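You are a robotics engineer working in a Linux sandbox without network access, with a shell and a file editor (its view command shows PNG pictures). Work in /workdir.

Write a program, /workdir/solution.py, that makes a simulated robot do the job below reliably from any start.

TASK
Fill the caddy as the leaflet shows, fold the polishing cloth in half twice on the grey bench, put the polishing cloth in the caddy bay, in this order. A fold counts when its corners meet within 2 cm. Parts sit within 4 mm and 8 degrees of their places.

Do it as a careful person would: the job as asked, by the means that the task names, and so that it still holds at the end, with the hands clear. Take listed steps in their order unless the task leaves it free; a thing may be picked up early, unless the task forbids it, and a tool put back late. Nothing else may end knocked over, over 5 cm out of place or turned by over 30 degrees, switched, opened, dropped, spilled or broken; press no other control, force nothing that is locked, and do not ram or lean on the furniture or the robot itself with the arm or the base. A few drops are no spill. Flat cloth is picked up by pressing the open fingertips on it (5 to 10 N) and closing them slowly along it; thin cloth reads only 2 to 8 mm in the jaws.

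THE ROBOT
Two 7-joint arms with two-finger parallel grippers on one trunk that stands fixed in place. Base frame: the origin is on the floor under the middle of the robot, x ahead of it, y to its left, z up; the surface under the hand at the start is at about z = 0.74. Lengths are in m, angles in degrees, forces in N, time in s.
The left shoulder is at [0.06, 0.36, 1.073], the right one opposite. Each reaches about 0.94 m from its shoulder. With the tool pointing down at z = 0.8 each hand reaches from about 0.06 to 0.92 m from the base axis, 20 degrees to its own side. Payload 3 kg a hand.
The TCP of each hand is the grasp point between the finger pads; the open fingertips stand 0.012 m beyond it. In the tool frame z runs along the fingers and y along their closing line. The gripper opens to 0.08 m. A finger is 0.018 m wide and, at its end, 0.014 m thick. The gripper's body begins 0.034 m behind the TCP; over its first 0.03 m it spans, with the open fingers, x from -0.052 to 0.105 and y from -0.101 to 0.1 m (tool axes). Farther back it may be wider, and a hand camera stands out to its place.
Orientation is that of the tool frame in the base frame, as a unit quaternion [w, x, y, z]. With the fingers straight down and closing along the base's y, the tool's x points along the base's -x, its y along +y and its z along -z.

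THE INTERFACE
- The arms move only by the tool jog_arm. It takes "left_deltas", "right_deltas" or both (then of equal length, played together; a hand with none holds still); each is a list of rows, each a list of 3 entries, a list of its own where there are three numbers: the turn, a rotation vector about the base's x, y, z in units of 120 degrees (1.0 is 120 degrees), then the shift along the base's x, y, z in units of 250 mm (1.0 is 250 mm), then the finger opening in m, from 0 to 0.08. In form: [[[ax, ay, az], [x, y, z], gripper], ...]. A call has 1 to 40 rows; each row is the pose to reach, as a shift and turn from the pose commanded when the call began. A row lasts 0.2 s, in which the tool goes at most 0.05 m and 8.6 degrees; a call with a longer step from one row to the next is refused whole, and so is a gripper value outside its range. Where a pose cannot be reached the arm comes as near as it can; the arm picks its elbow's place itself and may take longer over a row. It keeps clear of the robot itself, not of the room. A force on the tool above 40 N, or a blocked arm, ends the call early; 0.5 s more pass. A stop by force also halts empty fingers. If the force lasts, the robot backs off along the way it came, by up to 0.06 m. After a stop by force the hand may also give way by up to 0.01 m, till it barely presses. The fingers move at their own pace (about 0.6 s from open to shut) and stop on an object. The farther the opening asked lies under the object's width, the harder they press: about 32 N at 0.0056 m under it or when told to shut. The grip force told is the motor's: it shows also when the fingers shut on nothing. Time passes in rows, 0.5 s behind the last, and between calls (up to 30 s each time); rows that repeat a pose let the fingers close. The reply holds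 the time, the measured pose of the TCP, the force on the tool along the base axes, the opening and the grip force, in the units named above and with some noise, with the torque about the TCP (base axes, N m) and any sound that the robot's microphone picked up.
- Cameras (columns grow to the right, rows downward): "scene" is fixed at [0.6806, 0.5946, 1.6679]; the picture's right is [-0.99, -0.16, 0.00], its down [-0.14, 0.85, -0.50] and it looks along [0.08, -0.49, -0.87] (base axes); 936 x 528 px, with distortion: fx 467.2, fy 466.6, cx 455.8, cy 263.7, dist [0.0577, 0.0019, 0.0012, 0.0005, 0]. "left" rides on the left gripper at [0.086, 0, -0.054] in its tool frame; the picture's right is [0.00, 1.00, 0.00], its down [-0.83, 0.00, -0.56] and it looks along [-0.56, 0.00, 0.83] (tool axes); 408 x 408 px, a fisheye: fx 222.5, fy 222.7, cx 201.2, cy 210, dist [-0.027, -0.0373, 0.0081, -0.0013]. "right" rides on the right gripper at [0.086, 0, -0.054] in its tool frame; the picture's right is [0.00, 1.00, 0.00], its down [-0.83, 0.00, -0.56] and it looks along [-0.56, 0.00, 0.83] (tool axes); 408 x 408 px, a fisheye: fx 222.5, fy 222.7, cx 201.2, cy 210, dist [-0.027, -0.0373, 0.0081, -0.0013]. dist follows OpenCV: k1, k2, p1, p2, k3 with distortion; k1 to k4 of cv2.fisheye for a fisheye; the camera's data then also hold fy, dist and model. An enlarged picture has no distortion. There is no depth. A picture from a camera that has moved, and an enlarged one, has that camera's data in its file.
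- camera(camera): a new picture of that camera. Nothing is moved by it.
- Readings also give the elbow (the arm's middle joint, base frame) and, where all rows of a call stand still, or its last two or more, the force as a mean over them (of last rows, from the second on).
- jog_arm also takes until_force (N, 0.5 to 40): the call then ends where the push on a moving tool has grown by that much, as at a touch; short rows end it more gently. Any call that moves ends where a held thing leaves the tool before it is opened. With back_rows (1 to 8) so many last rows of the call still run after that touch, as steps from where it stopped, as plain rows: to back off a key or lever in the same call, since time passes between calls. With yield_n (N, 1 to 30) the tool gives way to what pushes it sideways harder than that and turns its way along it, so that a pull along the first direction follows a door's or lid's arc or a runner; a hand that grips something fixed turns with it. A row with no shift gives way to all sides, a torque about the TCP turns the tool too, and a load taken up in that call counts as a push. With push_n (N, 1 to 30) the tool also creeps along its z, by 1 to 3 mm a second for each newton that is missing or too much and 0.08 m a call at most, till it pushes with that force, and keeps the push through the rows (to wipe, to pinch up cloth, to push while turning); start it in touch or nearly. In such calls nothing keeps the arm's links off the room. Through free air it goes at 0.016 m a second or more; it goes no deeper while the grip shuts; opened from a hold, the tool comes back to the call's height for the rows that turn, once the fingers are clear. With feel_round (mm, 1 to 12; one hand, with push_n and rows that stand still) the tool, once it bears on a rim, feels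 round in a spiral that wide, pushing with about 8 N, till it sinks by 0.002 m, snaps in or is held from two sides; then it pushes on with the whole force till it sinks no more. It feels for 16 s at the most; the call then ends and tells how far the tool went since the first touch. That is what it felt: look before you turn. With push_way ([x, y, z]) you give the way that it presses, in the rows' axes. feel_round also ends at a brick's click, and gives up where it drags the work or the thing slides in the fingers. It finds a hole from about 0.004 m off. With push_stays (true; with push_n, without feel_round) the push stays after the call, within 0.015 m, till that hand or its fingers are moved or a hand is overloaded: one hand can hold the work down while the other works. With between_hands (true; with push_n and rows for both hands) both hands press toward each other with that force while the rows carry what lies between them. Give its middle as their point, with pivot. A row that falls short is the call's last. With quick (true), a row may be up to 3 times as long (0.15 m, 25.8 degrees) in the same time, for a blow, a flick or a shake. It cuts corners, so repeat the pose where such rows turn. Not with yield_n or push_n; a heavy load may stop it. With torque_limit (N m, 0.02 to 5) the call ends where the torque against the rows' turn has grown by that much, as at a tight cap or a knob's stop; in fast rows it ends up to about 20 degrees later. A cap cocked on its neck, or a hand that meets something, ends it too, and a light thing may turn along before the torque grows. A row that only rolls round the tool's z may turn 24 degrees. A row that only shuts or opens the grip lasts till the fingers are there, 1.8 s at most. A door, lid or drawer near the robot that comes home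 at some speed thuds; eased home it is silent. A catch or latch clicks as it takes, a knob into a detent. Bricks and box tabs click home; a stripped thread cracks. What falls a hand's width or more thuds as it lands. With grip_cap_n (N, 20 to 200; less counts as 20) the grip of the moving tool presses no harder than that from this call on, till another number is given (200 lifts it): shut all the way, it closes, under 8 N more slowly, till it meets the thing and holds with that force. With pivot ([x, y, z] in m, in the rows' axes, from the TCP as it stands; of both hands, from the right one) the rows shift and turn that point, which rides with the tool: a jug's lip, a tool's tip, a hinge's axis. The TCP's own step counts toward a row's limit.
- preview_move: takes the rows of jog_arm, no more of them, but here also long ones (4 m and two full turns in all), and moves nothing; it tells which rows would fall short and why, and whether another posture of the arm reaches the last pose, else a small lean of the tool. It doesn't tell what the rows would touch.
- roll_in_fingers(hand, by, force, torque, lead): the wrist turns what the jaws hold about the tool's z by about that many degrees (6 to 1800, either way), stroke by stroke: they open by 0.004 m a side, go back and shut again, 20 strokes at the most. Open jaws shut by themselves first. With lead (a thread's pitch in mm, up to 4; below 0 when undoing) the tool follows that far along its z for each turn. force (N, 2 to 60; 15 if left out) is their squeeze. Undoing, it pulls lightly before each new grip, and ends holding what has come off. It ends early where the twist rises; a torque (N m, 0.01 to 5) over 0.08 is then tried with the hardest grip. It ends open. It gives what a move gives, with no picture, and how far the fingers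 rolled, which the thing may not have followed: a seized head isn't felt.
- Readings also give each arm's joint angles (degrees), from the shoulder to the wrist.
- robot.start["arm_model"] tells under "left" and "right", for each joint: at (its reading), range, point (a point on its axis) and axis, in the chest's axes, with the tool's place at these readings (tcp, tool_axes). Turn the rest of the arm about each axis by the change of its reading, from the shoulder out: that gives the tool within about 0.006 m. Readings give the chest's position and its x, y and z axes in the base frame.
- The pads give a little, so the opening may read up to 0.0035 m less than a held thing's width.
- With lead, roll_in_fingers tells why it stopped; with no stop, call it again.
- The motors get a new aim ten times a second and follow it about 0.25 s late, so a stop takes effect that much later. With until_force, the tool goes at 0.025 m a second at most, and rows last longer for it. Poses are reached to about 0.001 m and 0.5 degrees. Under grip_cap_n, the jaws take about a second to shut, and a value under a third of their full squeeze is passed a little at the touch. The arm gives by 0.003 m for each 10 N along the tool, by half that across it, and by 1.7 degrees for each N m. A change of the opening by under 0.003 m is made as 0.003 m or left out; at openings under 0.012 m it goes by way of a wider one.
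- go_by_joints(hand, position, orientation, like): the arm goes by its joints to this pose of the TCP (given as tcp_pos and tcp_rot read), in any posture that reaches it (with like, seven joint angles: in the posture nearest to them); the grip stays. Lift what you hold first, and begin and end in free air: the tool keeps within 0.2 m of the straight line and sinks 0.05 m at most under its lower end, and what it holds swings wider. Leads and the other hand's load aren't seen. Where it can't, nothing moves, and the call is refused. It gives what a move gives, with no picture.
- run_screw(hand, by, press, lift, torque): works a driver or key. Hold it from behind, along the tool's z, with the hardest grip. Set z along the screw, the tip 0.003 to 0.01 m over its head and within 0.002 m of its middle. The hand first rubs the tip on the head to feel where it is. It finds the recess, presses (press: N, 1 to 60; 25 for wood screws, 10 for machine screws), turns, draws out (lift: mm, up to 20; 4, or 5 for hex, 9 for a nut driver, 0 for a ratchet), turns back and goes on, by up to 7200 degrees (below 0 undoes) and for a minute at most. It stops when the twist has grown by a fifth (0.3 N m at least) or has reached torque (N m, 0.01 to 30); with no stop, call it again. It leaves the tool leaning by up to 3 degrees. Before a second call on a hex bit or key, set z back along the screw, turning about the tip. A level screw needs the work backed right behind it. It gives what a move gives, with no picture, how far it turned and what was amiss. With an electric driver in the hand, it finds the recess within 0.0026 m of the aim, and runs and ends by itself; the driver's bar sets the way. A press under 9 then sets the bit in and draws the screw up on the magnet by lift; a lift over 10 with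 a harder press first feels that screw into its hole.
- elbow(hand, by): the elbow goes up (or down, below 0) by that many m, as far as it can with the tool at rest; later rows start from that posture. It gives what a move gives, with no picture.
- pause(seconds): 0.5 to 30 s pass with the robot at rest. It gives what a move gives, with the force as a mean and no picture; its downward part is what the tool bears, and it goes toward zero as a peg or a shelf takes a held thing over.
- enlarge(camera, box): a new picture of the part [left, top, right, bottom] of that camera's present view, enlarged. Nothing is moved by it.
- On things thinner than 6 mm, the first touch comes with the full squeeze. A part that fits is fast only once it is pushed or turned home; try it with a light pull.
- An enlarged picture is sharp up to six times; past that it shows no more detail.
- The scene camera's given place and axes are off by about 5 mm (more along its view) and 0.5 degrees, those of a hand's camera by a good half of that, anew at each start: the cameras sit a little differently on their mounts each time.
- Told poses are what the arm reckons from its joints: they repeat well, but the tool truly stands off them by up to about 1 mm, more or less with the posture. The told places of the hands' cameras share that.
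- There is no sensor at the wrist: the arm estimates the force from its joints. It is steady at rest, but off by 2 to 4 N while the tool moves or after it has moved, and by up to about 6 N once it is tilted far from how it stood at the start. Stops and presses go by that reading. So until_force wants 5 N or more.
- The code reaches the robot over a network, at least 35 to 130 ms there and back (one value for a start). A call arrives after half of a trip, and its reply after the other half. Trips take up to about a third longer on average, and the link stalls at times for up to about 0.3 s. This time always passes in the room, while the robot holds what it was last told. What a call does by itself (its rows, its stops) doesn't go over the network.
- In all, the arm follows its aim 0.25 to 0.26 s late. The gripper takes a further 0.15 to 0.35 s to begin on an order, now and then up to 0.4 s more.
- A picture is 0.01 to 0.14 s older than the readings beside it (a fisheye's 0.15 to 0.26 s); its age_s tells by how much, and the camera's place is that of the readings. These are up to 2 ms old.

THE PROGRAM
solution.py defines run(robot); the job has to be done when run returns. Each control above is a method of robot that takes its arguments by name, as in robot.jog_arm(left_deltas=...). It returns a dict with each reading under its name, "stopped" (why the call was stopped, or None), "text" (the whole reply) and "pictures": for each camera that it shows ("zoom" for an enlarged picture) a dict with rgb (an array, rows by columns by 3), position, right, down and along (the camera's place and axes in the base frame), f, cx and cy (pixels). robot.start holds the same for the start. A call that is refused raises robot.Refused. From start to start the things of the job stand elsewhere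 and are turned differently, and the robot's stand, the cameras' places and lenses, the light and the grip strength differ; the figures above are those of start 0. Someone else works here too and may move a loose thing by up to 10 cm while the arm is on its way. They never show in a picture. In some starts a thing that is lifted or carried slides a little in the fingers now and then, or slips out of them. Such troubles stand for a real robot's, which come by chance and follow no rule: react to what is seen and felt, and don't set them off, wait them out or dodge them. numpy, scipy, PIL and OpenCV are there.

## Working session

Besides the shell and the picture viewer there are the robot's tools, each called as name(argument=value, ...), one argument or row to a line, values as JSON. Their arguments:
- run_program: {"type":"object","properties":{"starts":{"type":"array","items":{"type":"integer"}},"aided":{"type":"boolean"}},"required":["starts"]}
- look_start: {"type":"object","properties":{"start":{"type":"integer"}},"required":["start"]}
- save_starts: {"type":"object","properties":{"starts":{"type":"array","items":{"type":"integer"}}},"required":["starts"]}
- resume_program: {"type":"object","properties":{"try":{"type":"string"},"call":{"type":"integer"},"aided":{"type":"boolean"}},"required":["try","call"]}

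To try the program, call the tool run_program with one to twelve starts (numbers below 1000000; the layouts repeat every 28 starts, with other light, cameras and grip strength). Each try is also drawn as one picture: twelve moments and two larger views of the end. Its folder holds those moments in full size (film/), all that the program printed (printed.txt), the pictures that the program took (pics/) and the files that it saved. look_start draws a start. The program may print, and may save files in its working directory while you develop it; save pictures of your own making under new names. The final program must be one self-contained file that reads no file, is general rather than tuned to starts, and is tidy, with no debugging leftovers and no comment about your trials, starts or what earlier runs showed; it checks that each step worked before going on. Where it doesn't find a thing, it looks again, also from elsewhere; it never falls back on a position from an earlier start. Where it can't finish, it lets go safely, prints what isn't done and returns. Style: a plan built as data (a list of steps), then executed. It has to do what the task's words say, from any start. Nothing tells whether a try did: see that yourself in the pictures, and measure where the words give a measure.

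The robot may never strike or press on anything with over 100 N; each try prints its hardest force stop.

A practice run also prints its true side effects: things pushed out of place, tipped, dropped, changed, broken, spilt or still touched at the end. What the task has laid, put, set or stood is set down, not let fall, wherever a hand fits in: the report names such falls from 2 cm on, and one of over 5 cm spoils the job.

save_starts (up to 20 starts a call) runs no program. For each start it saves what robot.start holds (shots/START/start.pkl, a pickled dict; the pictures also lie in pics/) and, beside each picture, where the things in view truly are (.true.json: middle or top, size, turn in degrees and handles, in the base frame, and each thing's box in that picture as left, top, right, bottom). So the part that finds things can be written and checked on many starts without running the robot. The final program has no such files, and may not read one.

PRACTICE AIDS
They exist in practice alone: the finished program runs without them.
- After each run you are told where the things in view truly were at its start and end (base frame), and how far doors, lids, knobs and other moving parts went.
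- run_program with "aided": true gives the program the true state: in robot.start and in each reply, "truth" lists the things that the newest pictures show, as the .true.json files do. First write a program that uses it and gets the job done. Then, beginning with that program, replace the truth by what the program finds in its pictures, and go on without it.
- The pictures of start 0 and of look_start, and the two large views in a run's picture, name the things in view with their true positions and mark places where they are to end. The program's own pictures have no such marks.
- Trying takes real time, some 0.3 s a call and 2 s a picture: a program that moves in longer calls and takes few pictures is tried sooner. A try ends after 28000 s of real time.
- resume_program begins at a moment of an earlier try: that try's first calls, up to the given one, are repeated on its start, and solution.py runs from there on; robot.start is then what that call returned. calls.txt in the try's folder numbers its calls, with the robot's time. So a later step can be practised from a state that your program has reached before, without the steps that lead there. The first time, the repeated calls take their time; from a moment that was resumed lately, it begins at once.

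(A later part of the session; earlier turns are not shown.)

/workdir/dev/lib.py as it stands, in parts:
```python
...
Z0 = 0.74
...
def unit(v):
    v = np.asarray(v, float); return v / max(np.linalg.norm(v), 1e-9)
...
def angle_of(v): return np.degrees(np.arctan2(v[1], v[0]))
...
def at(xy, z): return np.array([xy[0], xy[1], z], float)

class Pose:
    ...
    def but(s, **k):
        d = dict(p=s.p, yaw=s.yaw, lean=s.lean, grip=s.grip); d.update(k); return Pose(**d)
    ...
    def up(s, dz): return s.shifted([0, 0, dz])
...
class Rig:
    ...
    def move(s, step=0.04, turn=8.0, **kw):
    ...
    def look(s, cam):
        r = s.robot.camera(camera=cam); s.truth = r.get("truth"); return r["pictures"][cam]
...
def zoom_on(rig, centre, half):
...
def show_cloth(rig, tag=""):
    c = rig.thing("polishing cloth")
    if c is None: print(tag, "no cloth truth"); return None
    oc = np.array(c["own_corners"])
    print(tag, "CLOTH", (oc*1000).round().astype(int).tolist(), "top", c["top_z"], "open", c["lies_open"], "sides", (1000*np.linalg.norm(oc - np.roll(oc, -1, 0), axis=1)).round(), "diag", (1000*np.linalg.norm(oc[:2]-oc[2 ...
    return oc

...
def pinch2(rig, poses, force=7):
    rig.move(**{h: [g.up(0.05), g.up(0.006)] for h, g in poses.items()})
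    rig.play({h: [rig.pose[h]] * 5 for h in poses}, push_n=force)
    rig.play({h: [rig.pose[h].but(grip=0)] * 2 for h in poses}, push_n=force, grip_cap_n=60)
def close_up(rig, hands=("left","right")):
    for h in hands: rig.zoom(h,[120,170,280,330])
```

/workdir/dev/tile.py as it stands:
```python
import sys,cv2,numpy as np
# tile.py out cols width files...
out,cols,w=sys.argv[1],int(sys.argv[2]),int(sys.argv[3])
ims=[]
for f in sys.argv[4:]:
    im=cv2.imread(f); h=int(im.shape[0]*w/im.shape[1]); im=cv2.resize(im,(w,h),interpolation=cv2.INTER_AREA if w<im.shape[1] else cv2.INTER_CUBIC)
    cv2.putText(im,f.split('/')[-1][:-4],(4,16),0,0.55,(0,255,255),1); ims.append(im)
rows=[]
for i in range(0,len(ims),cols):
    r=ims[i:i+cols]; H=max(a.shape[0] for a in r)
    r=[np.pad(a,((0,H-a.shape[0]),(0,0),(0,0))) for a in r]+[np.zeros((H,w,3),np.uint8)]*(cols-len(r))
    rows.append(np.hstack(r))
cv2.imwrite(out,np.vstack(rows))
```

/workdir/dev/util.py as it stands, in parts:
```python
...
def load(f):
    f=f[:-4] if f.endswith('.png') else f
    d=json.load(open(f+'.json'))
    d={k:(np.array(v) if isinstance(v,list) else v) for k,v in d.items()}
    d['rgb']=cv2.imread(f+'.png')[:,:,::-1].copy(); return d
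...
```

```bash
cd /workdir; cat dev/mk.sh dev/last.sh dev/util.py dev/orth.py; for i in 2 3 4 5 6 7 8 9 10; do echo "#### e$i"; cat dev/e$i.py; done
```

```text
#!/bin/bash
cat /workdir/dev/lib.py "$@" > /workdir/solution.py; python3 -c "import ast;ast.parse(open('/workdir/solution.py').read())"
#!/bin/bash
# last.sh n cols width [run]
R=${4:-$(ls -d /workdir/runs/* | tail -1)}
python3 /workdir/dev/tile.py /workdir/out/a.png $2 $3 $(ls $R/pics/*.png | grep -v "/000_" | tail -$1); echo $R; tail -1 $R/calls.txt
import json,cv2,numpy as np,sys,glob,pickle
sys.path.insert(0,'/workdir/dev')
from lib import project
def load(f):
    f=f[:-4] if f.endswith('.png') else f
    d=json.load(open(f+'.json'))
    d={k:(np.array(v) if isinstance(v,list) else v) for k,v in d.items()}
    d['rgb']=cv2.imread(f+'.png')[:,:,::-1].copy(); return d
def ortho(pic,c,half,z,res=0.001,yaw=0):
    n=int(2*half/res); g=(np.arange(n)-(n-1)/2)*res
    U,V=np.meshgrid(g,g); a=np.radians(yaw)
    X=c[0]+U*np.cos(a)+V*np.sin(a); Y=c[1]+U*np.sin(a)-V*np.cos(a)
    uv=project(pic,np.stack([X,Y,np.full_like(X,z)],-1)).astype(np.float32)
    return cv2.remap(pic['rgb'],uv[...,0],uv[...,1],cv2.INTER_CUBIC)
import sys; sys.path.insert(0,'/workdir/dev')
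from util import *
R=sorted(glob.glob('/workdir/runs/*'))[-1]
c=(float(sys.argv[1]),float(sys.argv[2])); half=float(sys.argv[3]); o=[]
fs=sorted(glob.glob(R+'/pics/*.png'))
for k in sys.argv[4:]:
    f=fs[int(k)] if k.startswith('-') else [x for x in fs if x.split('/')[-1].startswith(k)][0]
    im=ortho(load(f),c,half,0.742,half/300,-90)[:,:,::-1].copy()
    for g in np.arange(-10,11)*0.05:
        k=int(300+g/half*300)
        if 0<=k<600: im[k,:]=im[k,:]//2+60; im[:,k]=im[:,k]//2+60
    cv2.putText(im,f.split('/')[-1],(4,16),0,0.55,(0,255,255),1); o.append(im[:600,:600])
while len(o)%3 and len(o)>3: o.append(o[0]*0)
cv2.imwrite('/workdir/out/a.png',np.vstack([np.hstack(o[i:i+3]) for i in range(0,len(o),3)])); print(R)
#### e2

ITEMS=[("pocket spray",0.066,-0.066),("swab tube",0.064,0.0037),("dusting brush",0.056,0.0677)]
def items(rig):
    T={t["name"]:t for t in rig.robot.start["truth"]}
    front=T["grey bench"]["top"][0]-0.4
    cad=T["care caddy"]; psi=cad["yaw"]
    rig.move(left=Pose([0.45,0.35,0.95]),right=Pose([0.5,-0.3,0.95]))
    for name,h,u in ITEMS:
        p=T[name]["centre"]; relay=np.array([front+0.07,0.0])
        g=Pose(at(p,Z0+h),0,grip=0.06)
        rig.move(right=[g.up(0.1)]); rig.look("right")
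        rig.move(right=[g,g])
        rig.move(right=g.but(grip=0.0)); g=g.but(grip=0.0)
        rig.look("right")
        s=g.but(p=at(relay,Z0+h))
        rig.move(right=[g.up(0.1),s.up(0.1),s.up(0.005)])
        rig.move(right=s.up(-0.004),until_force=6,step=0.002)
        rig.move(right=rig.pose["right"].but(grip=0.06))
        rig.move(right=[rig.pose["right"].up(0.08),Pose([0.45,-0.3,0.92])])
        hole=np.array(cad["centre"][:2])+heading(psi)*u+heading(psi+90)*0.0988
        yaw=wrap(psi+180+55)-55
        g=Pose(at(relay,Z0+h),-45,grip=0.06)
        rig.move(left=[g.up(0.1)]); rig.look("left")
        rig.move(left=[g,g]); g=g.but(grip=0.0); rig.move(left=g)
        s=Pose(at(hole,Z0+h+0.004),yaw,grip=0)
        rig.move(left=[g.up(0.11),s.up(0.11),s.up(0.026)]); rig.look("left"); print(rig.thing(name),hole)
        ok=rig.move(left=s.up(-0.003),until_force=6,step=0.003)
        if rig.pose["left"].p[2]>s.p[2]+0.008:
            rig.play({"left":[rig.pose["left"]]*3},push_n=8,feel_round=4)
            rig.move(left=rig.pose["left"].but(p=at(rig.pose["left"].p,s.p[2]-0.003)),until_force=6,step=0.003)
        rig.move(left=rig.pose["left"].but(grip=0.05))
        rig.move(left=[rig.pose["left"].up(0.1),Pose([0.45,0.35,0.95])])
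def run(robot):
    rig=Rig(robot); items(rig); rig.look("scene")
#### e3

def run(robot):
    rig = Rig(robot); rig.truth = robot.start["truth"]
    oc = show_cloth(rig)
    rig.move(left=Pose([0.45,0.4,0.95]))
    pinch(rig,"right",oc[2,:2]+[0.008,0.012],20)
    rig.zoom("right",[100,150,300,350]); show_cloth(rig)
    rig.move(right=rig.pose["right"].up(0.02)); rig.zoom("right",[100,150,300,350]); oc=show_cloth(rig)
    rig.move(right=rig.pose["right"].shifted([-0.02,-0.06,0.02])); rig.look("right"); oc=show_cloth(rig)
    pinch(rig,"left",oc[3,:2]+heading(215)*0.025,-55)
    rig.zoom("left",[100,150,300,350]); show_cloth(rig)
    rig.move(left=rig.pose["left"].up(0.02)); rig.zoom("left",[100,150,300,350]); oc=show_cloth(rig)
    L,R=rig.pose["left"],rig.pose["right"]
    for w,z in ((0.22,0.95),(0.24,1.10),(0.27,1.10)):
        rig.move(left=L.but(p=[0.55,-0.05+w/2,z],yaw=-45),right=R.but(p=[0.55,-0.05-w/2,z],yaw=45))
        rig.look("scene"); show_cloth(rig)
#### e4

def run(robot):
    rig = Rig(robot); rig.truth = robot.start["truth"]
    oc = show_cloth(rig); print(rig.pose)
    L,R=rig.pose["left"],rig.pose["right"]
    def both(x,z,w=0.26,y=-0.05): return dict(left=L.but(p=[x,y+w/2,z]),right=R.but(p=[x,y-w/2,z]))
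    rig.move(**both(0.34,1.06),step=0.03); rig.look("scene"); show_cloth(rig)
    rig.move(**both(0.50,0.87),step=0.02); rig.look("scene"); show_cloth(rig)
    rig.move(**both(0.62,0.78),step=0.02); rig.look("scene"); show_cloth(rig)
    rig.move(**both(0.66,0.757),step=0.02); rig.look("scene"); show_cloth(rig)
    L,R=rig.pose["left"],rig.pose["right"]
    rig.move(left=L.but(grip=0.035),right=R.but(grip=0.035)); show_cloth(rig)
    L,R=rig.pose["left"],rig.pose["right"]
    rig.move(left=[L.up(0.1),Pose([0.5,-0.05,0.95],0,(-30,0))],right=[R.up(0.1),Pose([0.45,-0.4,0.95])]); rig.look("scene"); rig.look("left");show_cloth(rig)
#### e5

def run(robot):
    rig = Rig(robot); rig.truth = robot.start["truth"]
    oc = show_cloth(rig); print(rig.pose)
    rig.move(left=Pose([0.66,0.08,0.80],0)); rig.zoom("left",[130,130,280,280])
    rig.move(left=Pose([0.66,0.08,0.80],-120)); rig.zoom("left",[130,130,280,280])
    rig.move(left=Pose([0.45,0.3,0.9],0),right=Pose([0.65,-0.18,0.80],0)); rig.zoom("right",[130,130,280,280])
    rig.move(right=Pose([0.65,-0.18,0.80],120)); rig.zoom("right",[130,130,280,280])
    rig.move(right=Pose([0.56,-0.05,0.92],180,(30,0))); rig.look("right")
#### e6

def run(robot):
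    rig = Rig(robot); rig.truth = robot.start["truth"]
    oc = show_cloth(rig); a,b=oc[0,:2],oc[1,:2]
    e=unit(a-b); f=np.array([e[1],-e[0]]); fa=angle_of(f)
    L=Pose(at(a-e*0.012+f*0.018,Z0+0.012),fa-90,grip=0.02)
    R=Pose(at(b+e*0.012+f*0.010,Z0+0.012),fa+90,grip=0.03)
    pinch2(rig,dict(left=L,right=R)); close_up(rig); show_cloth(rig)
    L,R=L.but(grip=0),R.but(grip=0)
    def both(d,z): return L.shifted(at(f*d,z)),R.shifted(at(f*d,z))
    def go(pts,**k):
        P=[both(*p) for p in pts]; rig.move(left=[p[0] for p in P],right=[p[1] for p in P],**k)
    go([(0.01,0.03)],step=0.02); close_up(rig); show_cloth(rig)
    go([(0.06,0.09),(0.14,0.13),(0.2,0.08),(0.255,0.02),(0.26,0.008)],step=0.02); close_up(rig); show_cloth(rig)
    rig.move(left=rig.pose["left"].but(grip=0.03),right=rig.pose["right"].but(grip=0.03)); close_up(rig); show_cloth(rig)
    rig.move(left=rig.pose["left"].up(0.04),right=rig.pose["right"].up(0.04),step=0.02); close_up(rig); show_cloth(rig)
    rig.move(right=Pose([0.45,-0.4,0.95]),left=Pose([0.58,-0.05,0.92],0,(-30,0))); rig.look("left"); zoom_on(rig,[0.6,-0.04,0.74],[0.1,0.17,0.01]); show_cloth(rig)
#### e7

def run(robot):
    rig = Rig(robot); rig.truth = robot.start["truth"]
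    oc = show_cloth(rig); a,b=oc[0,:2],oc[1,:2]
    e=unit(a-b); f=np.array([e[1],-e[0]]); fa=angle_of(f)
    L=Pose(at(a-e*0.012+f*0.010,Z0+0.012),fa-90,grip=0.034)
    R=Pose(at(b+e*0.012+f*0.010,Z0+0.012),fa+90,grip=0.034)
    pinch2(rig,dict(left=L,right=R)); close_up(rig); show_cloth(rig)
    w=np.linalg.norm(L.p-R.p); print(w); y=-0.05; front=0.338
    def both(x,z): return Pose([x,y+w/2,z],-90,grip=0),Pose([x,y-w/2,z],90,grip=0)
    def go(pts,**k):
        P=[both(*p) for p in pts]; rig.move(left=[p[0] for p in P],right=[p[1] for p in P],**k)
    rig.move(left=L.but(grip=0).up(0.03),right=R.but(grip=0).up(0.03)); close_up(rig); show_cloth(rig)
    go([(0.46,0.95),(0.40,1.06),(front,1.06)],step=0.03); show_cloth(rig); zoom_on(rig,[0.4,-0.04,0.9],[0.1,0.17,0.17]); show_cloth(rig)
    go([(front+0.01,1.02),(front+0.17,0.87),(front+0.28,0.80)],step=0.02); rig.look("left"); rig.look("right"); oc=show_cloth(rig)
    A,B=oc[3,:2],oc[2,:2]; xe=(A[0]+B[0])/2
    go([(xe+0.19,0.86),(xe+0.13,0.87),(xe+0.07,0.81)],step=0.02);  rig.look("left"); rig.look("right"); oc=show_cloth(rig)
    A,B=oc[3,:2],oc[2,:2]; e=unit(A-B); f=np.array([e[1],-e[0]]); fa=angle_of(f); m=(A+B)/2+f*0.018
    rig.move(left=Pose(at(m+e*w/2,Z0+0.018),fa-90,grip=0),right=Pose(at(m-e*w/2,Z0+0.018),fa+90,grip=0),step=0.015); close_up(rig); show_cloth(rig)
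    rig.move(left=rig.pose["left"].but(grip=0.03),right=rig.pose["right"].but(grip=0.03)); close_up(rig); show_cloth(rig)
    rig.move(left=rig.pose["left"].up(0.04),right=rig.pose["right"].up(0.04),step=0.02); close_up(rig); show_cloth(rig)
    rig.move(right=Pose([0.45,-0.4,0.95]),left=Pose([0.45,-0.05,0.92],0,(-30,0))); rig.look("left"); zoom_on(rig,[0.45,-0.04,0.74],[0.1,0.17,0.01]); show_cloth(rig)
#### e8

def run(robot):
    rig = Rig(robot); rig.truth = robot.start["truth"]
    w=0.262; y=-0.05; front=0.338
    def both(x,z): return Pose([x,y+w/2,z],-90,grip=0),Pose([x,y-w/2,z],90,grip=0)
    def go(pts,**k):
        P=[both(*p) for p in pts]; rig.move(left=[p[0] for p in P],right=[p[1] for p in P],**k)
    go([(front-0.05,1.05),(front-0.05,0.90)],step=0.03); rig.look("scene"); show_cloth(rig)
    go([(front+0.10,0.82)],step=0.025); rig.look("scene"); show_cloth(rig)
    go([(front+0.30,0.78)],step=0.025); rig.look("scene"); oc=show_cloth(rig)
    A,B=oc[3,:2],oc[2,:2]; xe=(A[0]+B[0])/2
    go([(xe+0.21,0.84),(xe+0.14,0.865),(xe+0.07,0.81)],step=0.025);  rig.look("left"); rig.look("right"); oc=show_cloth(rig)
    A,B=oc[3,:2],oc[2,:2]; e=unit(A-B); f=np.array([e[1],-e[0]]); fa=angle_of(f); m=(A+B)/2+f*0.012
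    rig.move(left=Pose(at(m+e*w/2,Z0+0.022),fa-90,grip=0),right=Pose(at(m-e*w/2,Z0+0.022),fa+90,grip=0),step=0.015); close_up(rig); show_cloth(rig)
    rig.move(left=rig.pose["left"].but(grip=0.03),right=rig.pose["right"].but(grip=0.03)); close_up(rig); show_cloth(rig)
    d=at(-f*0.04,-0.003)
    rig.move(left=rig.pose["left"].shifted(d),right=rig.pose["right"].shifted(d),step=0.01); close_up(rig); show_cloth(rig)
    rig.move(right=[rig.pose["right"].up(0.05),Pose([0.45,-0.4,0.95])],left=[rig.pose["left"].up(0.05),Pose([0.45,-0.05,0.92],0,(-30,0))]); rig.look("left"); zoom_on(rig,[0.45,-0.04,0.74],[0.1,0.17,0.01]); show_cloth(rig)
#### e9

def run(robot):
    rig = Rig(robot); rig.truth = robot.start["truth"]
    oc = show_cloth(rig); a,b=oc[3,:2],oc[1,:2]; d=unit(a-b)
    L=Pose(at(a-d*0.06,Z0+0.016),angle_of(d)-90,grip=0.0); R=Pose(at(b+d*0.06,Z0+0.016),angle_of(d)-90+90,grip=0.0)
    rig.move(left=[L.up(0.06),L],right=[R.up(0.06),R])
    rig.play({h:[rig.pose[h]]*4 for h in SHOULDER},push_n=5); show_cloth(rig)
    for k in range(3):
        rig.move(left=rig.pose["left"].shifted(at(d*0.02,0)),right=rig.pose["right"].shifted(at(-d*0.02,0)),step=0.005,push_n=5); show_cloth(rig)
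    rig.move(right=[rig.pose["right"].up(0.05),Pose([0.45,-0.4,0.95])],left=[rig.pose["left"].up(0.05),Pose([0.55,-0.05,0.93],-180,(30,0))]); rig.look("left"); zoom_on(rig,[0.55,-0.04,0.74],[0.16,0.17,0.01]); show_cloth(rig)
#### e10

def run(robot):
    rig = Rig(robot); rig.truth = robot.start["truth"]
    oc = show_cloth(rig); a,b=oc[0,:2],oc[1,:2]
    e=unit(a-b); f=np.array([e[1],-e[0]]); fa=angle_of(f)
    L=Pose(at(a-e*0.03+f*0.007,Z0+0.012),fa-90,grip=0.03)
    R=Pose(at(b+e*0.03+f*0.005,Z0+0.012),fa+90,grip=0.026)
    pinch2(rig,dict(left=L,right=R)); close_up(rig); show_cloth(rig)
    w=np.linalg.norm(L.p-R.p); print(w); y=-0.05; front=0.338
    def both(x,z): return Pose([x,y+w/2,z],-90,grip=0),Pose([x,y-w/2,z],90,grip=0)
    def go(pts,**k):
        P=[both(*p) for p in pts]; rig.move(left=[p[0] for p in P],right=[p[1] for p in P],**k)
    rig.move(left=L.but(grip=0).up(0.03),right=R.but(grip=0).up(0.03)); close_up(rig); show_cloth(rig)
    go([(0.46,0.95),(0.40,1.06),(front,1.06)],step=0.03); show_cloth(rig)
    rig.last=robot.pause(seconds=3); rig.look("scene"); show_cloth(rig)
    go([(front,1.09),(front,1.04),(front,1.09),(front,1.04),(front,1.09),(front,1.04),(front,1.06)],step=0.05); show_cloth(rig)
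    go([(front+0.01,1.01),(front+0.17,0.86),(front+0.32,0.79)],step=0.025); rig.look("scene"); oc=show_cloth(rig)
```

View /workdir/start0/pics/000_scene.png

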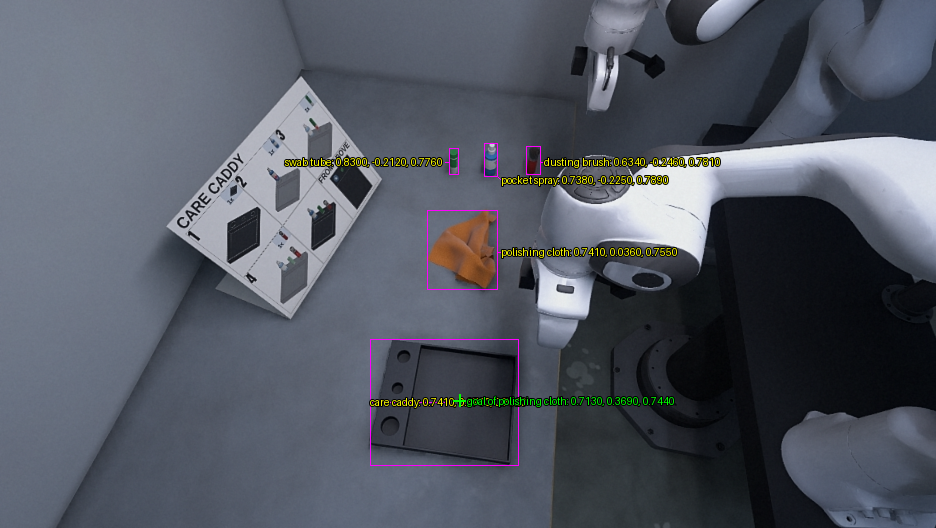

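```bash
cd /workdir; ls runs; cat shots/17/pics/000_scene.true.json | head -120
```

```text
002_start1
004_start18
005_start18
006_start17
007_start17
008_start17
009_start17
010_start17
011_start17
012_start17
013_start17
014_start17
015_start17
{"time_s": 0.0, "things": [{"name": "care caddy", "centre": [0.539, 0.36, 0.752], "size": [0.2, 0.256, 0.024], "yaw": -89.0, "tilt": 0, "foot_top_z": [0.74, 0.764], "box": [277, 317, 491, 477]}, {"name": "pocket spray", "centre": [0.538, -0.225, 0.789], "size": [0.032, 0.032, 0.098], "yaw": -90.0, "tilt": 0, "foot_top_z": [0.74, 0.838], "box": [480, 146, 496, 189]}, {"name": "swab tube", "centre": [0.63, -0.202, 0.776], "size": [0.021, 0.021, 0.072], "yaw": -96.0, "tilt": 0, "foot_top_z": [0.74, 0.812], "box": [441, 155, 451, 187]}, {"name": "dusting brush", "centre": [0.442, -0.206, 0.781], "size": [0.027, 0.027, 0.083], "yaw": -87.0, "tilt": 0, "foot_top_z": [0.74, 0.823], "box": [522, 163, 536, 200]}, {"name": "polishing cloth", "centre": [0.541, 0.036, 0.755], "corners": [[0.499, -0.083, 0.741], [0.539, -0.094, 0.741], [0.645, 0.063, 0.741], [0.503, 0.122, 0.753]], "top_z": 0.792, "own_corners": [[0.573, 0.102, 0.746], [0.51, 0.059, 0.741], [0.499, -0.083, 0.741], [0.645, 0.063, 0.741]], "lies_open": 0.25, "box": [398, 212, 489, 285]}, {"name": "grey bench", "top": [0.738, 0.125, 0.74], "size": [1.29, 0.8], "yaw": -90.0}, {"name": "caddy bay", "top": [0.511, 0.359, 0.744], "size": [0.192, 0.192], "yaw": -89.0}]}
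```

```bash
cd /workdir; cat > dev/e11.py <<'EOF'

def gaps(oc):
    d=lambda i,j: (1000*(oc[i]-oc[j])).round().astype(int).tolist()
    print("   c0-c3",d(0,3),"c1-c2",d(1,2),"c0-c1",d(0,1),"c3-c2",d(3,2))
def run(robot):
    rig = Rig(robot); rig.truth = robot.start["truth"]
    oc = show_cloth(rig); a,b=(oc[0,:2]+oc[3,:2])/2,(oc[1,:2]+oc[2,:2])/2
    e=unit(a-b); f=np.array([e[1],-e[0]]); fa=angle_of(f)
    L=Pose(at(a-e*0.025,Z0+0.012),fa-90,grip=0.04)
    R=Pose(at(b+e*0.025,Z0+0.012),fa+90,grip=0.04)
    pinch2(rig,dict(left=L,right=R)); close_up(rig); show_cloth(rig)
    w=np.linalg.norm(L.p-R.p); print(w); y=-0.05; front=0.338
    def both(x,z): return Pose([x,y+w/2,z],-90,grip=0),Pose([x,y-w/2,z],90,grip=0)
    def go(pts,**k):
        P=[both(*p) for p in pts]; rig.move(left=[p[0] for p in P],right=[p[1] for p in P],**k)
    rig.move(left=L.but(grip=0).up(0.03),right=R.but(grip=0).up(0.03),step=0.015); close_up(rig); show_cloth(rig)
    go([(0.52,0.92)],step=0.02); zoom_on(rig,[0.52,-0.05,0.83],[0.05,0.17,0.1]); gaps(show_cloth(rig))
    go([(0.43,0.92),(0.43,0.895),(0.52,0.81),(0.58,0.762)],step=0.02); close_up(rig); gaps(show_cloth(rig))
    rig.move(left=rig.pose["left"].but(grip=0.03),right=rig.pose["right"].but(grip=0.03)); 
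    rig.move(right=[rig.pose["right"].up(0.05),Pose([0.45,-0.4,0.95])],left=[rig.pose["left"].up(0.05),Pose([0.45,-0.05,0.92],0,(-30,0))]); rig.look("left"); zoom_on(rig,[0.5,-0.04,0.74],[0.1,0.17,0.01]); gaps(show_cloth(rig))
EOF
dev/mk.sh dev/e11.py
```

```text
(no output)
```

resume_program(
  try="runs/014_start17",
  call=104,
  aided=true,
)

```text
start 17: the program ran to its end; ended at 227 s after 18 calls; force stops 0; side effects: none; picture: runs/016_start17/film.png
truly, at the start (base frame, m): care caddy middle [0.539, 0.36, 0.752], turned -89.0 degrees; pocket spray middle [0.538, -0.225, 0.789], turned -90.0 degrees; swab tube middle [0.63, -0.202, 0.776], turned -96.0 degrees; dusting brush middle [0.442, -0.206, 0.781], turned -87.0 degrees; polishing cloth middle [0.541, 0.036, 0.755], its own corners [[0.573, 0.102, 0.746], [0.51, 0.059, 0.741], [0.499, -0.083, 0.741], [0.645, 0.063, 0.741]], 25% lying open; grey bench top [0.738, 0.125, 0.74], turned -90.0 degrees; caddy bay top [0.511, 0.359, 0.744], turned -89.0 degrees
truly, at the end (base frame, m): care caddy middle [0.537, 0.359, 0.752], turned -89.0 degrees; pocket spray middle [0.633, 0.427, 0.793], turned 57.0 degrees; swab tube middle [0.635, 0.356, 0.78], turned 35.0 degrees; dusting brush middle [0.636, 0.293, 0.785], turned 50.0 degrees; polishing cloth middle [0.523, -0.05, 0.744], its own corners [[0.471, 0.085, 0.744], [0.468, -0.167, 0.75], [0.428, -0.187, 0.742], [0.45, 0.106, 0.741]], 54% lying open; grey bench top [0.738, 0.125, 0.74], turned -90.0 degrees; caddy bay top [0.509, 0.359, 0.744], turned -89.0 degrees
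 CLOTH [[405, 83, 741], [410, -201, 744], [635, -165, 741], [688, 115, 745]] top 0.76 open 0.85 sides [284. 228. 285. 285.] diag [338. 421.]
  t=205.0 real 4.4 rows 17  l [0.5453, 0.0742, 0.7576] F[1.0, 0.5, 1.4] w0.0395 g0.0 | r [0.5246, -0.1576, 0.7581] F[0.9, -0.5, -1.1] w0.04 g0.1  
  t=206.6 real 3.9 rows 5 {'push_n': 7} l [0.5455, 0.0738, 0.7536] F[-0.2, 1.0, 6.2] w0.0398 g0.3 | r [0.5248, -0.1575, 0.7538] F[-0.6, 0.2, 4.5] w0.04 g0.4  
  t=212.4 real 17.6 rows 2 {'push_n': 7, 'grip_cap_n': 60} l [0.5455, 0.0734, 0.7538] F[0.0, 0.5, 7.1] w0.0037 g6.2 | r [0.5249, -0.1572, 0.7537] F[0.5, -0.4, 7.8] w0.0037 g3.1  
 CLOTH [[431, 102, 741], [425, -193, 743], [622, -173, 741], [661, 110, 745]] top 0.761 open 0.78 sides [295. 198. 286. 230.] diag [335. 384.]
0.2330194339616981
  t=214.0 real 4.5 rows 2  l [0.5437, 0.075, 0.7794] F[1.6, -1.8, -1.4] w0.0022 g2.9 | r [0.5244, -0.1587, 0.778] F[-0.5, 1.0, -0.8] w0.002 g22.8  
 CLOTH [[439, 101, 741], [433, -193, 742], [622, -175, 741], [664, 109, 745]] top 0.778 open 0.75 sides [294. 190. 287. 225.] diag [331. 380.]
  t=216.3 real 7.2 rows 8  l [0.5192, 0.0671, 0.9178] F[1.7, -1.4, -0.9] w0.0022 g3.0 | r [0.5195, -0.1671, 0.9166] F[0.4, 0.6, -1.7] w0.002 g23.3  
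 CLOTH [[513, 83, 795], [491, -162, 808], [527, -185, 751], [548, 98, 768]] top 0.916 open 0.16 sides [246.  71. 284.  47.] diag [272. 269.]
   c0-c3 [-35, -15, 27] c1-c2 [-36, 23, 57] c0-c1 [22, 245, -13] c3-c2 [21, 283, 17]
  t=220.7 real 14.6 rows 18  l [0.5798, 0.0673, 0.7602] F[1.3, -1.7, 0.9] w0.0027 g4.4 | r [0.58, -0.1668, 0.7586] F[-0.7, 1.2, 0.4] w0.002 g23.1  
 CLOTH [[471, 87, 745], [470, -159, 747], [429, -188, 742], [449, 107, 741]] top 0.777 open 0.5 sides [246.  50. 296.  30.] diag [278. 267.]
   c0-c3 [22, -20, 4] c1-c2 [41, 29, 5] c0-c1 [1, 246, -2] c3-c2 [20, 295, -1]
  t=222.1 real 3.1 rows 1  l [0.5795, 0.0677, 0.7597] F[1.0, 0.2, 0.1] w0.0297 g0.0 | r [0.5796, -0.1671, 0.7586] F[1.2, -0.1, -1.0] w0.03 g0.1  
  t=226.8 real 5.5 rows 17  l [0.4501, -0.0479, 0.9165] F[3.1, -0.9, 0.4] w0.0798 g0.0 | r [0.4506, -0.4002, 0.9461] F[1.8, 1.1, -1.2] w0.08 g0.0  
 CLOTH [[471, 85, 744], [468, -167, 750], [428, -187, 742], [450, 106, 741]] top 0.773 open 0.54 sides [252.  45. 294.  30.] diag [275. 274.]
   c0-c3 [21, -21, 3] c1-c2 [40, 20, 8] c0-c1 [3, 252, -6] c3-c2 [22, 293, -1]
```

```bash
cd /workdir; dev/last.sh 9 3 450
```

```text
/workdir/runs/016_start17
122 227.0 s enlarge
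```

View /workdir/out/a.png

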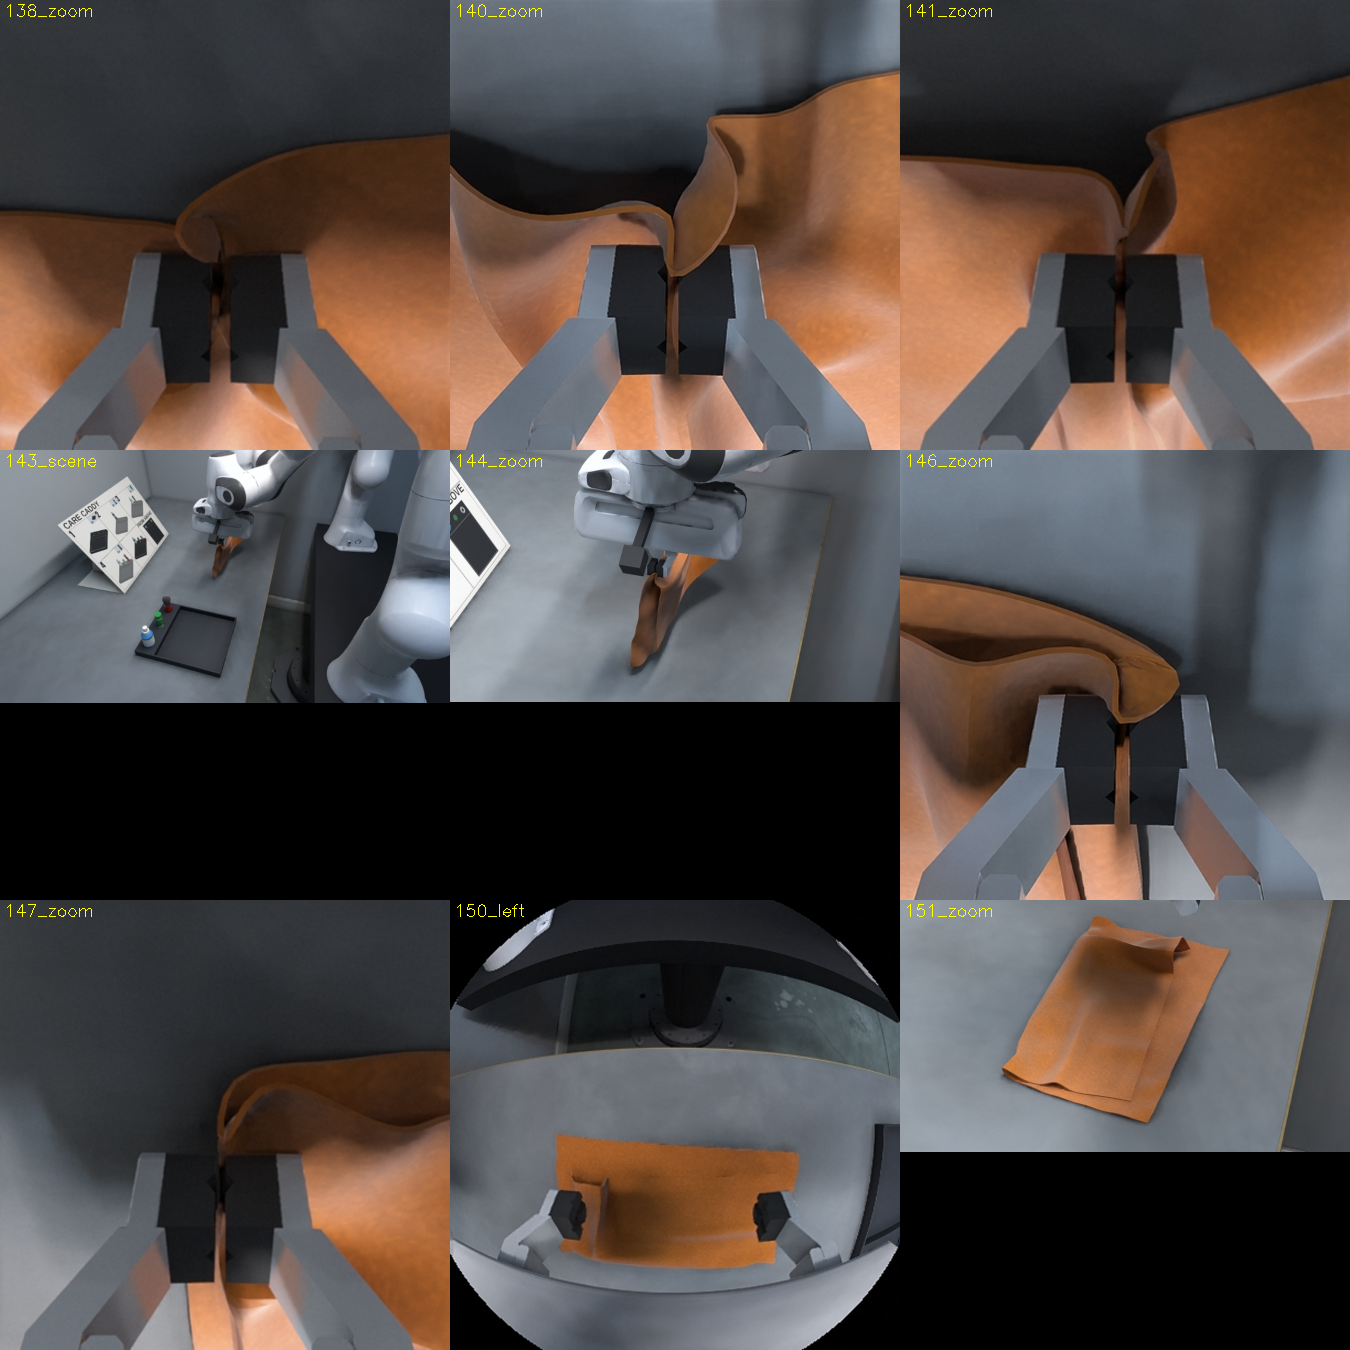

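```bash
cd /workdir; for r in 008 009 011 012 013 014 015; do echo == $r; grep -h "CLOTH" runs/${r}_start17/printed.txt; done
```

```text
== 008
 CLOTH {'centre': [0.541, 0.036, 0.755], 'top_z': 0.792, 'own_corners': [[0.573, 0.102, 0.746], [0.51, 0.059, 0.741], [0.499, -0.083, 0.741], [0.645, 0.063, 0.741]], 'lies_open': 0.25} sides [0.076 0.142 0.206 0.082]
 CLOTH {'centre': [0.541, 0.038, 0.755], 'top_z': 0.793, 'own_corners': [[0.572, 0.103, 0.744], [0.51, 0.059, 0.741], [0.499, -0.075, 0.74], [0.647, 0.062, 0.741]], 'lies_open': 0.25} sides [0.076 0.134 0.202 0.086]
 CLOTH {'centre': [0.541, 0.036, 0.755], 'top_z': 0.793, 'own_corners': [[0.572, 0.102, 0.744], [0.51, 0.059, 0.741], [0.498, -0.077, 0.756], [0.647, 0.062, 0.741]], 'lies_open': 0.25} sides [0.076 0.137 0.204 0.085]
 CLOTH {'centre': [0.535, 0.008, 0.755], 'top_z': 0.791, 'own_corners': [[0.572, 0.07, 0.744], [0.503, 0.043, 0.741], [0.478, -0.136, 0.776], [0.652, 0.057, 0.741]], 'lies_open': 0.33} sides [0.074 0.184 0.262 0.081]
 CLOTH {'centre': [0.537, 0.01, 0.755], 'top_z': 0.791, 'own_corners': [[0.573, 0.071, 0.744], [0.503, 0.043, 0.741], [0.478, -0.136, 0.776], [0.639, 0.048, 0.74]], 'lies_open': 0.33} sides [0.075 0.184 0.247 0.07 ]
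 CLOTH {'centre': [0.537, 0.011, 0.756], 'top_z': 0.791, 'own_corners': [[0.573, 0.071, 0.744], [0.503, 0.043, 0.741], [0.478, -0.136, 0.776], [0.635, 0.047, 0.749]], 'lies_open': 0.33} sides [0.075 0.184 0.243 0.067]
 CLOTH {'centre': [0.544, -0.028, 0.832], 'top_z': 0.953, 'own_corners': [[0.546, 0.051, 0.741], [0.51, -0.029, 0.741], [0.544, -0.168, 0.938], [0.552, 0.065, 0.926]], 'lies_open': 0.2} sides [0.088 0.243 0.233 0.186]
 CLOTH {'centre': [0.544, -0.032, 0.97], 'top_z': 1.102, 'own_corners': [[0.512, 0.116, 0.833], [0.527, -0.154, 0.84], [0.544, -0.177, 1.087], [0.553, 0.075, 1.076]], 'lies_open': 0.15} sides [0.271 0.249 0.252 0.25 ]
 CLOTH {'centre': [0.542, -0.035, 0.98], 'top_z': 1.102, 'own_corners': [[0.517, 0.104, 0.831], [0.519, -0.157, 0.85], [0.544, -0.191, 1.087], [0.552, 0.089, 1.076]], 'lies_open': 0.12} sides [0.262 0.241 0.28  0.248]
== 009
 CLOTH {'centre': [0.542, -0.035, 0.98], 'top_z': 1.102, 'own_corners': [[0.517, 0.104, 0.831], [0.519, -0.157, 0.85], [0.544, -0.191, 1.087], [0.552, 0.089, 1.076]], 'lies_open': 0.12} sides [0.262 0.241 0.28  0.248]
 CLOTH {'centre': [0.324, -0.034, 0.94], 'top_z': 1.063, 'own_corners': [[0.282, 0.109, 0.796], [0.299, -0.161, 0.809], [0.332, -0.189, 1.047], [0.343, 0.086, 1.039]], 'lies_open': 0.2} sides [0.271 0.242 0.275 0.252]
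 CLOTH {'centre': [0.468, -0.033, 0.784], 'top_z': 0.873, 'own_corners': [[0.358, 0.107, 0.741], [0.397, -0.171, 0.741], [0.493, -0.189, 0.857], [0.504, 0.086, 0.85]], 'lies_open': 0.46} sides [0.281 0.152 0.275 0.183]
 CLOTH {'centre': [0.518, -0.034, 0.748], 'top_z': 0.783, 'own_corners': [[0.366, 0.109, 0.741], [0.395, -0.174, 0.741], [0.613, -0.19, 0.767], [0.624, 0.086, 0.76]], 'lies_open': 0.83} sides [0.284 0.22  0.276 0.26 ]
 CLOTH {'centre': [0.548, -0.039, 0.743], 'top_z': 0.76, 'own_corners': [[0.391, 0.102, 0.741], [0.42, -0.183, 0.741], [0.653, -0.19, 0.744], [0.665, 0.088, 0.741]], 'lies_open': 0.89} sides [0.286 0.233 0.278 0.274]
 CLOTH {'centre': [0.548, -0.039, 0.743], 'top_z': 0.76, 'own_corners': [[0.391, 0.102, 0.741], [0.42, -0.183, 0.741], [0.653, -0.19, 0.744], [0.665, 0.088, 0.741]], 'lies_open': 0.89} sides [0.286 0.233 0.278 0.274]
 CLOTH {'centre': [0.547, -0.039, 0.742], 'top_z': 0.758, 'own_corners': [[0.391, 0.102, 0.741], [0.42, -0.183, 0.741], [0.656, -0.185, 0.742], [0.677, 0.091, 0.741]], 'lies_open': 0.9} sides [0.286 0.236 0.277 0.286]
== 011
 CLOTH {'centre': [0.547, -0.039, 0.742], 'top_z': 0.758, 'own_corners': [[0.391, 0.102, 0.741], [0.42, -0.183, 0.741], [0.656, -0.185, 0.742], [0.677, 0.091, 0.741]], 'lies_open': 0.9} sides [0.286 0.236 0.277 0.286]
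 CLOTH {'centre': [0.542, -0.041, 0.743], 'top_z': 0.758, 'own_corners': [[0.394, 0.101, 0.741], [0.43, -0.176, 0.747], [0.645, -0.186, 0.741], [0.675, 0.093, 0.741]], 'lies_open': 0.89} sides [0.279 0.215 0.281 0.281]
 CLOTH {'centre': [0.544, -0.042, 0.744], 'top_z': 0.779, 'own_corners': [[0.386, 0.097, 0.741], [0.439, -0.177, 0.773], [0.647, -0.185, 0.741], [0.675, 0.093, 0.741]], 'lies_open': 0.87} sides [0.281 0.211 0.279 0.289]
 CLOTH {'centre': [0.603, -0.056, 0.746], 'top_z': 0.778, 'own_corners': [[0.466, -0.023, 0.741], [0.689, -0.151, 0.751], [0.679, -0.188, 0.741], [0.661, 0.093, 0.741]], 'lies_open': 0.52} sides [0.257 0.04  0.282 0.227]
 CLOTH {'centre': [0.603, -0.056, 0.746], 'top_z': 0.777, 'own_corners': [[0.466, -0.022, 0.741], [0.695, -0.152, 0.759], [0.679, -0.188, 0.741], [0.661, 0.093, 0.741]], 'lies_open': 0.52} sides [0.264 0.043 0.282 0.226]
 CLOTH {'centre': [0.603, -0.056, 0.746], 'top_z': 0.777, 'own_corners': [[0.466, -0.022, 0.741], [0.695, -0.152, 0.76], [0.679, -0.188, 0.741], [0.661, 0.093, 0.741]], 'lies_open': 0.52} sides [0.264 0.044 0.282 0.226]
 CLOTH {'centre': [0.603, -0.056, 0.746], 'top_z': 0.777, 'own_corners': [[0.466, -0.022, 0.741], [0.695, -0.152, 0.76], [0.679, -0.188, 0.741], [0.661, 0.093, 0.741]], 'lies_open': 0.52} sides [0.264 0.044 0.282 0.226]
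== 012
 CLOTH [[391, 102, 741], [420, -183, 741], [656, -185, 742], [677, 91, 741]] top 0.758 open 0.9 sides [286. 236. 277. 286.]
 CLOTH [[402, 100, 742], [431, -178, 741], [640, -182, 741], [664, 98, 741]] top 0.759 open 0.87 sides [280. 209. 281. 262.]
 CLOTH [[400, 103, 767], [429, -179, 766], [636, -183, 741], [664, 97, 741]] top 0.778 open 0.87 sides [283. 209. 281. 265.]
 CLOTH [[400, 103, 767], [429, -179, 766], [636, -183, 741], [664, 97, 741]] top 0.778 open 0.87 sides [283. 209. 281. 265.]
 CLOTH [[337, 93, 1045], [337, -190, 1044], [326, -212, 781], [338, 70, 785]] top 1.057 open 0.11 sides [283. 264. 282. 261.]
 CLOTH [[617, 93, 785], [617, -190, 784], [375, -215, 742], [380, 66, 761]] top 0.797 open 0.84 sides [283. 247. 282. 240.]
 CLOTH [[446, 93, 795], [446, -190, 794], [375, -215, 742], [379, 67, 760]] top 0.807 open 0.54 sides [283.  91. 283.  80.]
 CLOTH [[396, 68, 743], [392, -214, 743], [347, -225, 742], [371, 63, 741]] top 0.756 open 0.51 sides [282.  46. 289.  26.]
 CLOTH [[403, 62, 752], [404, -214, 742], [360, -226, 742], [384, 65, 741]] top 0.756 open 0.51 sides [276.  46. 292.  22.]
 CLOTH [[400, 61, 754], [403, -210, 743], [359, -226, 742], [384, 63, 744]] top 0.756 open 0.51 sides [271.  47. 290.  19.]
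 CLOTH [[400, 61, 754], [403, -210, 743], [359, -226, 742], [384, 63, 744]] top 0.756 open 0.51 sides [271.  47. 290.  19.]
== 013
 CLOTH [[288, 92, 888], [288, -188, 888], [266, -212, 625], [283, 70, 628]] top 0.901 open 0.12 sides [280. 265. 283. 261.]
 CLOTH [[438, 93, 809], [438, -189, 808], [307, -214, 613], [318, 69, 613]] top 0.82 open 0.43 sides [282. 236. 283. 231.]
 CLOTH [[638, 92, 769], [637, -190, 768], [389, -218, 742], [400, 59, 766]] top 0.781 open 0.86 sides [282. 251. 278. 240.]
 CLOTH [[465, 92, 799], [465, -189, 798], [389, -218, 742], [398, 59, 766]] top 0.811 open 0.55 sides [281.  99. 278.  82.]
 CLOTH [[410, 62, 750], [402, -219, 750], [351, -228, 742], [388, 42, 749]] top 0.763 open 0.51 sides [281.  52. 273.  30.]
 CLOTH [[401, 60, 756], [390, -218, 743], [351, -228, 742], [384, 50, 742]] top 0.759 open 0.52 sides [279.  40. 280.  24.]
 CLOTH [[389, 57, 746], [375, -210, 742], [338, -223, 742], [383, 58, 741]] top 0.757 open 0.51 sides [267.  39. 285.   8.]
 CLOTH [[393, 59, 754], [376, -210, 743], [339, -223, 742], [384, 56, 742]] top 0.757 open 0.51 sides [270.  39. 283.  15.]
== 014
 CLOTH [[391, 102, 741], [420, -183, 741], [656, -185, 742], [677, 91, 741]] top 0.758 open 0.9 sides [286. 236. 277. 286.] diag [391. 376.]
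 CLOTH [[391, 102, 741], [420, -183, 742], [656, -185, 742], [677, 91, 741]] top 0.757 open 0.9 sides [286. 236. 277. 286.] diag [391. 376.]
 CLOTH [[403, 95, 741], [410, -196, 741], [645, -175, 741], [682, 102, 741]] top 0.759 open 0.88 sides [291. 236. 279. 279.] diag [363. 403.]
 CLOTH [[414, 85, 741], [403, -203, 741], [630, -164, 741], [682, 106, 741]] top 0.763 open 0.82 sides [288. 230. 275. 269.] diag [330. 416.]
 CLOTH [[413, 78, 741], [400, -212, 759], [623, -160, 741], [693, 116, 757]] top 0.761 open 0.82 sides [291. 230. 285. 283.] diag [317. 440.]
 CLOTH [[405, 83, 741], [410, -201, 744], [635, -165, 741], [688, 115, 745]] top 0.76 open 0.85 sides [284. 228. 285. 285.] diag [338. 421.]
== 015
 CLOTH [[405, 83, 741], [410, -201, 744], [635, -165, 741], [688, 115, 745]] top 0.76 open 0.85 sides [284. 228. 285. 285.] diag [338. 421.]
 CLOTH [[403, 81, 741], [415, -198, 758], [636, -166, 741], [685, 113, 745]] top 0.76 open 0.86 sides [280. 224. 283. 284.] diag [340. 412.]
 CLOTH [[400, 83, 741], [414, -199, 778], [633, -170, 741], [682, 109, 745]] top 0.778 open 0.86 sides [285. 224. 283. 283.] diag [344. 410.]
 CLOTH [[261, -188, 813], [339, -190, 1057], [283, -235, 771], [475, -61, 744]] top 1.057 open 0.24 sides [256. 295. 261. 258.] diag [ 67. 365.]
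 CLOTH [[288, -198, 810], [340, -190, 1057], [302, -243, 770], [473, -61, 744]] top 1.057 open 0.24 sides [253. 294. 251. 239.] diag [ 62. 364.]
 CLOTH [[300, -209, 810], [338, -190, 1057], [311, -246, 769], [445, -68, 745]] top 1.057 open 0.21 sides [251. 295. 224. 212.] diag [ 56. 352.]
 CLOTH [[427, -232, 743], [661, -191, 786], [395, -231, 756], [539, -69, 745]] top 0.786 open 0.36 sides [241. 271. 217. 198.] diag [ 35. 177.]
```

```bash
cd /workdir; python3 - <<'EOF'
import json,glob
for s in range(28):
    T={t['name']:t for t in json.load(open(f'shots/{s}/pics/000_scene.true.json'))['things']}
    for c in ('left','right'):
        for t in json.load(open(f'shots/{s}/pics/000_{c}.true.json'))['things']: T.setdefault(t['name'],t)
    b=T['grey bench']['top']; c=T.get('care caddy'); cl=T.get('polishing cloth')
    print(s,'front %.3f y %.3f'%(b[0]-0.4,b[1]), 'caddy',c and (c['centre'][:2],c['yaw']),'cloth',cl and cl['centre'][:2])
EOF
ls runs/008_start17/pics | head -40
```

```text
0 front 0.538 y 0.125 caddy ([0.741, 0.37], -88.0) cloth [0.741, 0.036]
1 front 0.488 y 0.075 caddy ([0.838, 0.248], 18.0) cloth [0.691, -0.014]
2 front 0.338 y 0.125 caddy ([0.683, 0.342], 178.0) cloth [0.541, 0.036]
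3 front 0.338 y 0.075 caddy ([0.667, 0.325], 168.0) cloth [0.541, -0.014]
4 front 0.438 y 0.075 caddy ([0.783, 0.377], 89.0) cloth [0.641, -0.014]
5 front 0.488 y 0.025 caddy ([0.688, 0.304], -90.0) cloth [0.691, -0.064]
6 front 0.438 y 0.125 caddy ([0.758, 0.331], 2.0) cloth [0.641, 0.036]
7 front 0.338 y 0.125 caddy ([0.541, 0.385], -89.0) cloth [0.541, 0.036]
8 front 0.438 y 0.125 caddy ([0.638, 0.395], -90.0) cloth [0.641, 0.036]
9 front 0.488 y 0.075 caddy ([0.688, 0.345], -90.0) cloth [0.691, -0.014]
10 front 0.438 y 0.075 caddy ([0.641, 0.306], -91.0) cloth [0.641, -0.014]
11 front 0.438 y 0.125 caddy ([0.638, 0.395], -90.0) cloth [0.641, 0.036]
12 front 0.388 y 0.125 caddy ([0.586, 0.401], -89.0) cloth [0.591, 0.036]
13 front 0.438 y 0.075 caddy ([0.762, 0.316], -174.0) cloth [0.641, -0.014]
14 front 0.338 y 0.125 caddy ([0.676, 0.477], 87.0) cloth [0.541, 0.036]
15 front 0.538 y 0.125 caddy ([0.854, 0.251], -9.0) cloth [0.739, 0.039]
16 front 0.438 y 0.075 caddy ([0.636, 0.345], -90.0) cloth [0.641, -0.014]
17 front 0.338 y 0.125 caddy ([0.539, 0.36], -89.0) cloth [0.541, 0.036]
18 front 0.488 y 0.125 caddy ([0.691, 0.423], -89.0) cloth [0.691, 0.036]
19 front 0.388 y 0.075 caddy ([0.718, 0.419], 163.0) cloth [0.591, -0.014]
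20 front 0.438 y 0.125 caddy ([0.639, 0.388], -90.0) cloth [0.641, 0.036]
21 front 0.388 y 0.075 caddy ([0.584, 0.366], -90.0) cloth [0.591, -0.014]
22 front 0.288 y 0.075 caddy ([0.601, 0.253], 5.0) cloth [0.491, -0.014]
23 front 0.488 y 0.125 caddy ([0.688, 0.395], -90.0) cloth [0.691, 0.036]
24 front 0.488 y 0.125 caddy ([0.688, 0.395], -90.0) cloth [0.691, 0.036]
25 front 0.438 y 0.125 caddy ([0.636, 0.357], -90.0) cloth [0.641, 0.036]
26 front 0.438 y 0.075 caddy ([0.638, 0.345], -90.0) cloth [0.641, -0.014]
27 front 0.388 y 0.075 caddy ([0.588, 0.345], -90.0) cloth [0.591, -0.014]
079_scene.json
079_scene.png
085_zoom.json
085_zoom.png
087_zoom.json
087_zoom.png
089_right.json
089_right.png
094_zoom.json
094_zoom.png
096_zoom.json
096_zoom.png
098_scene.json
098_scene.png
100_scene.json
100_scene.png
102_scene.json
102_scene.png
```

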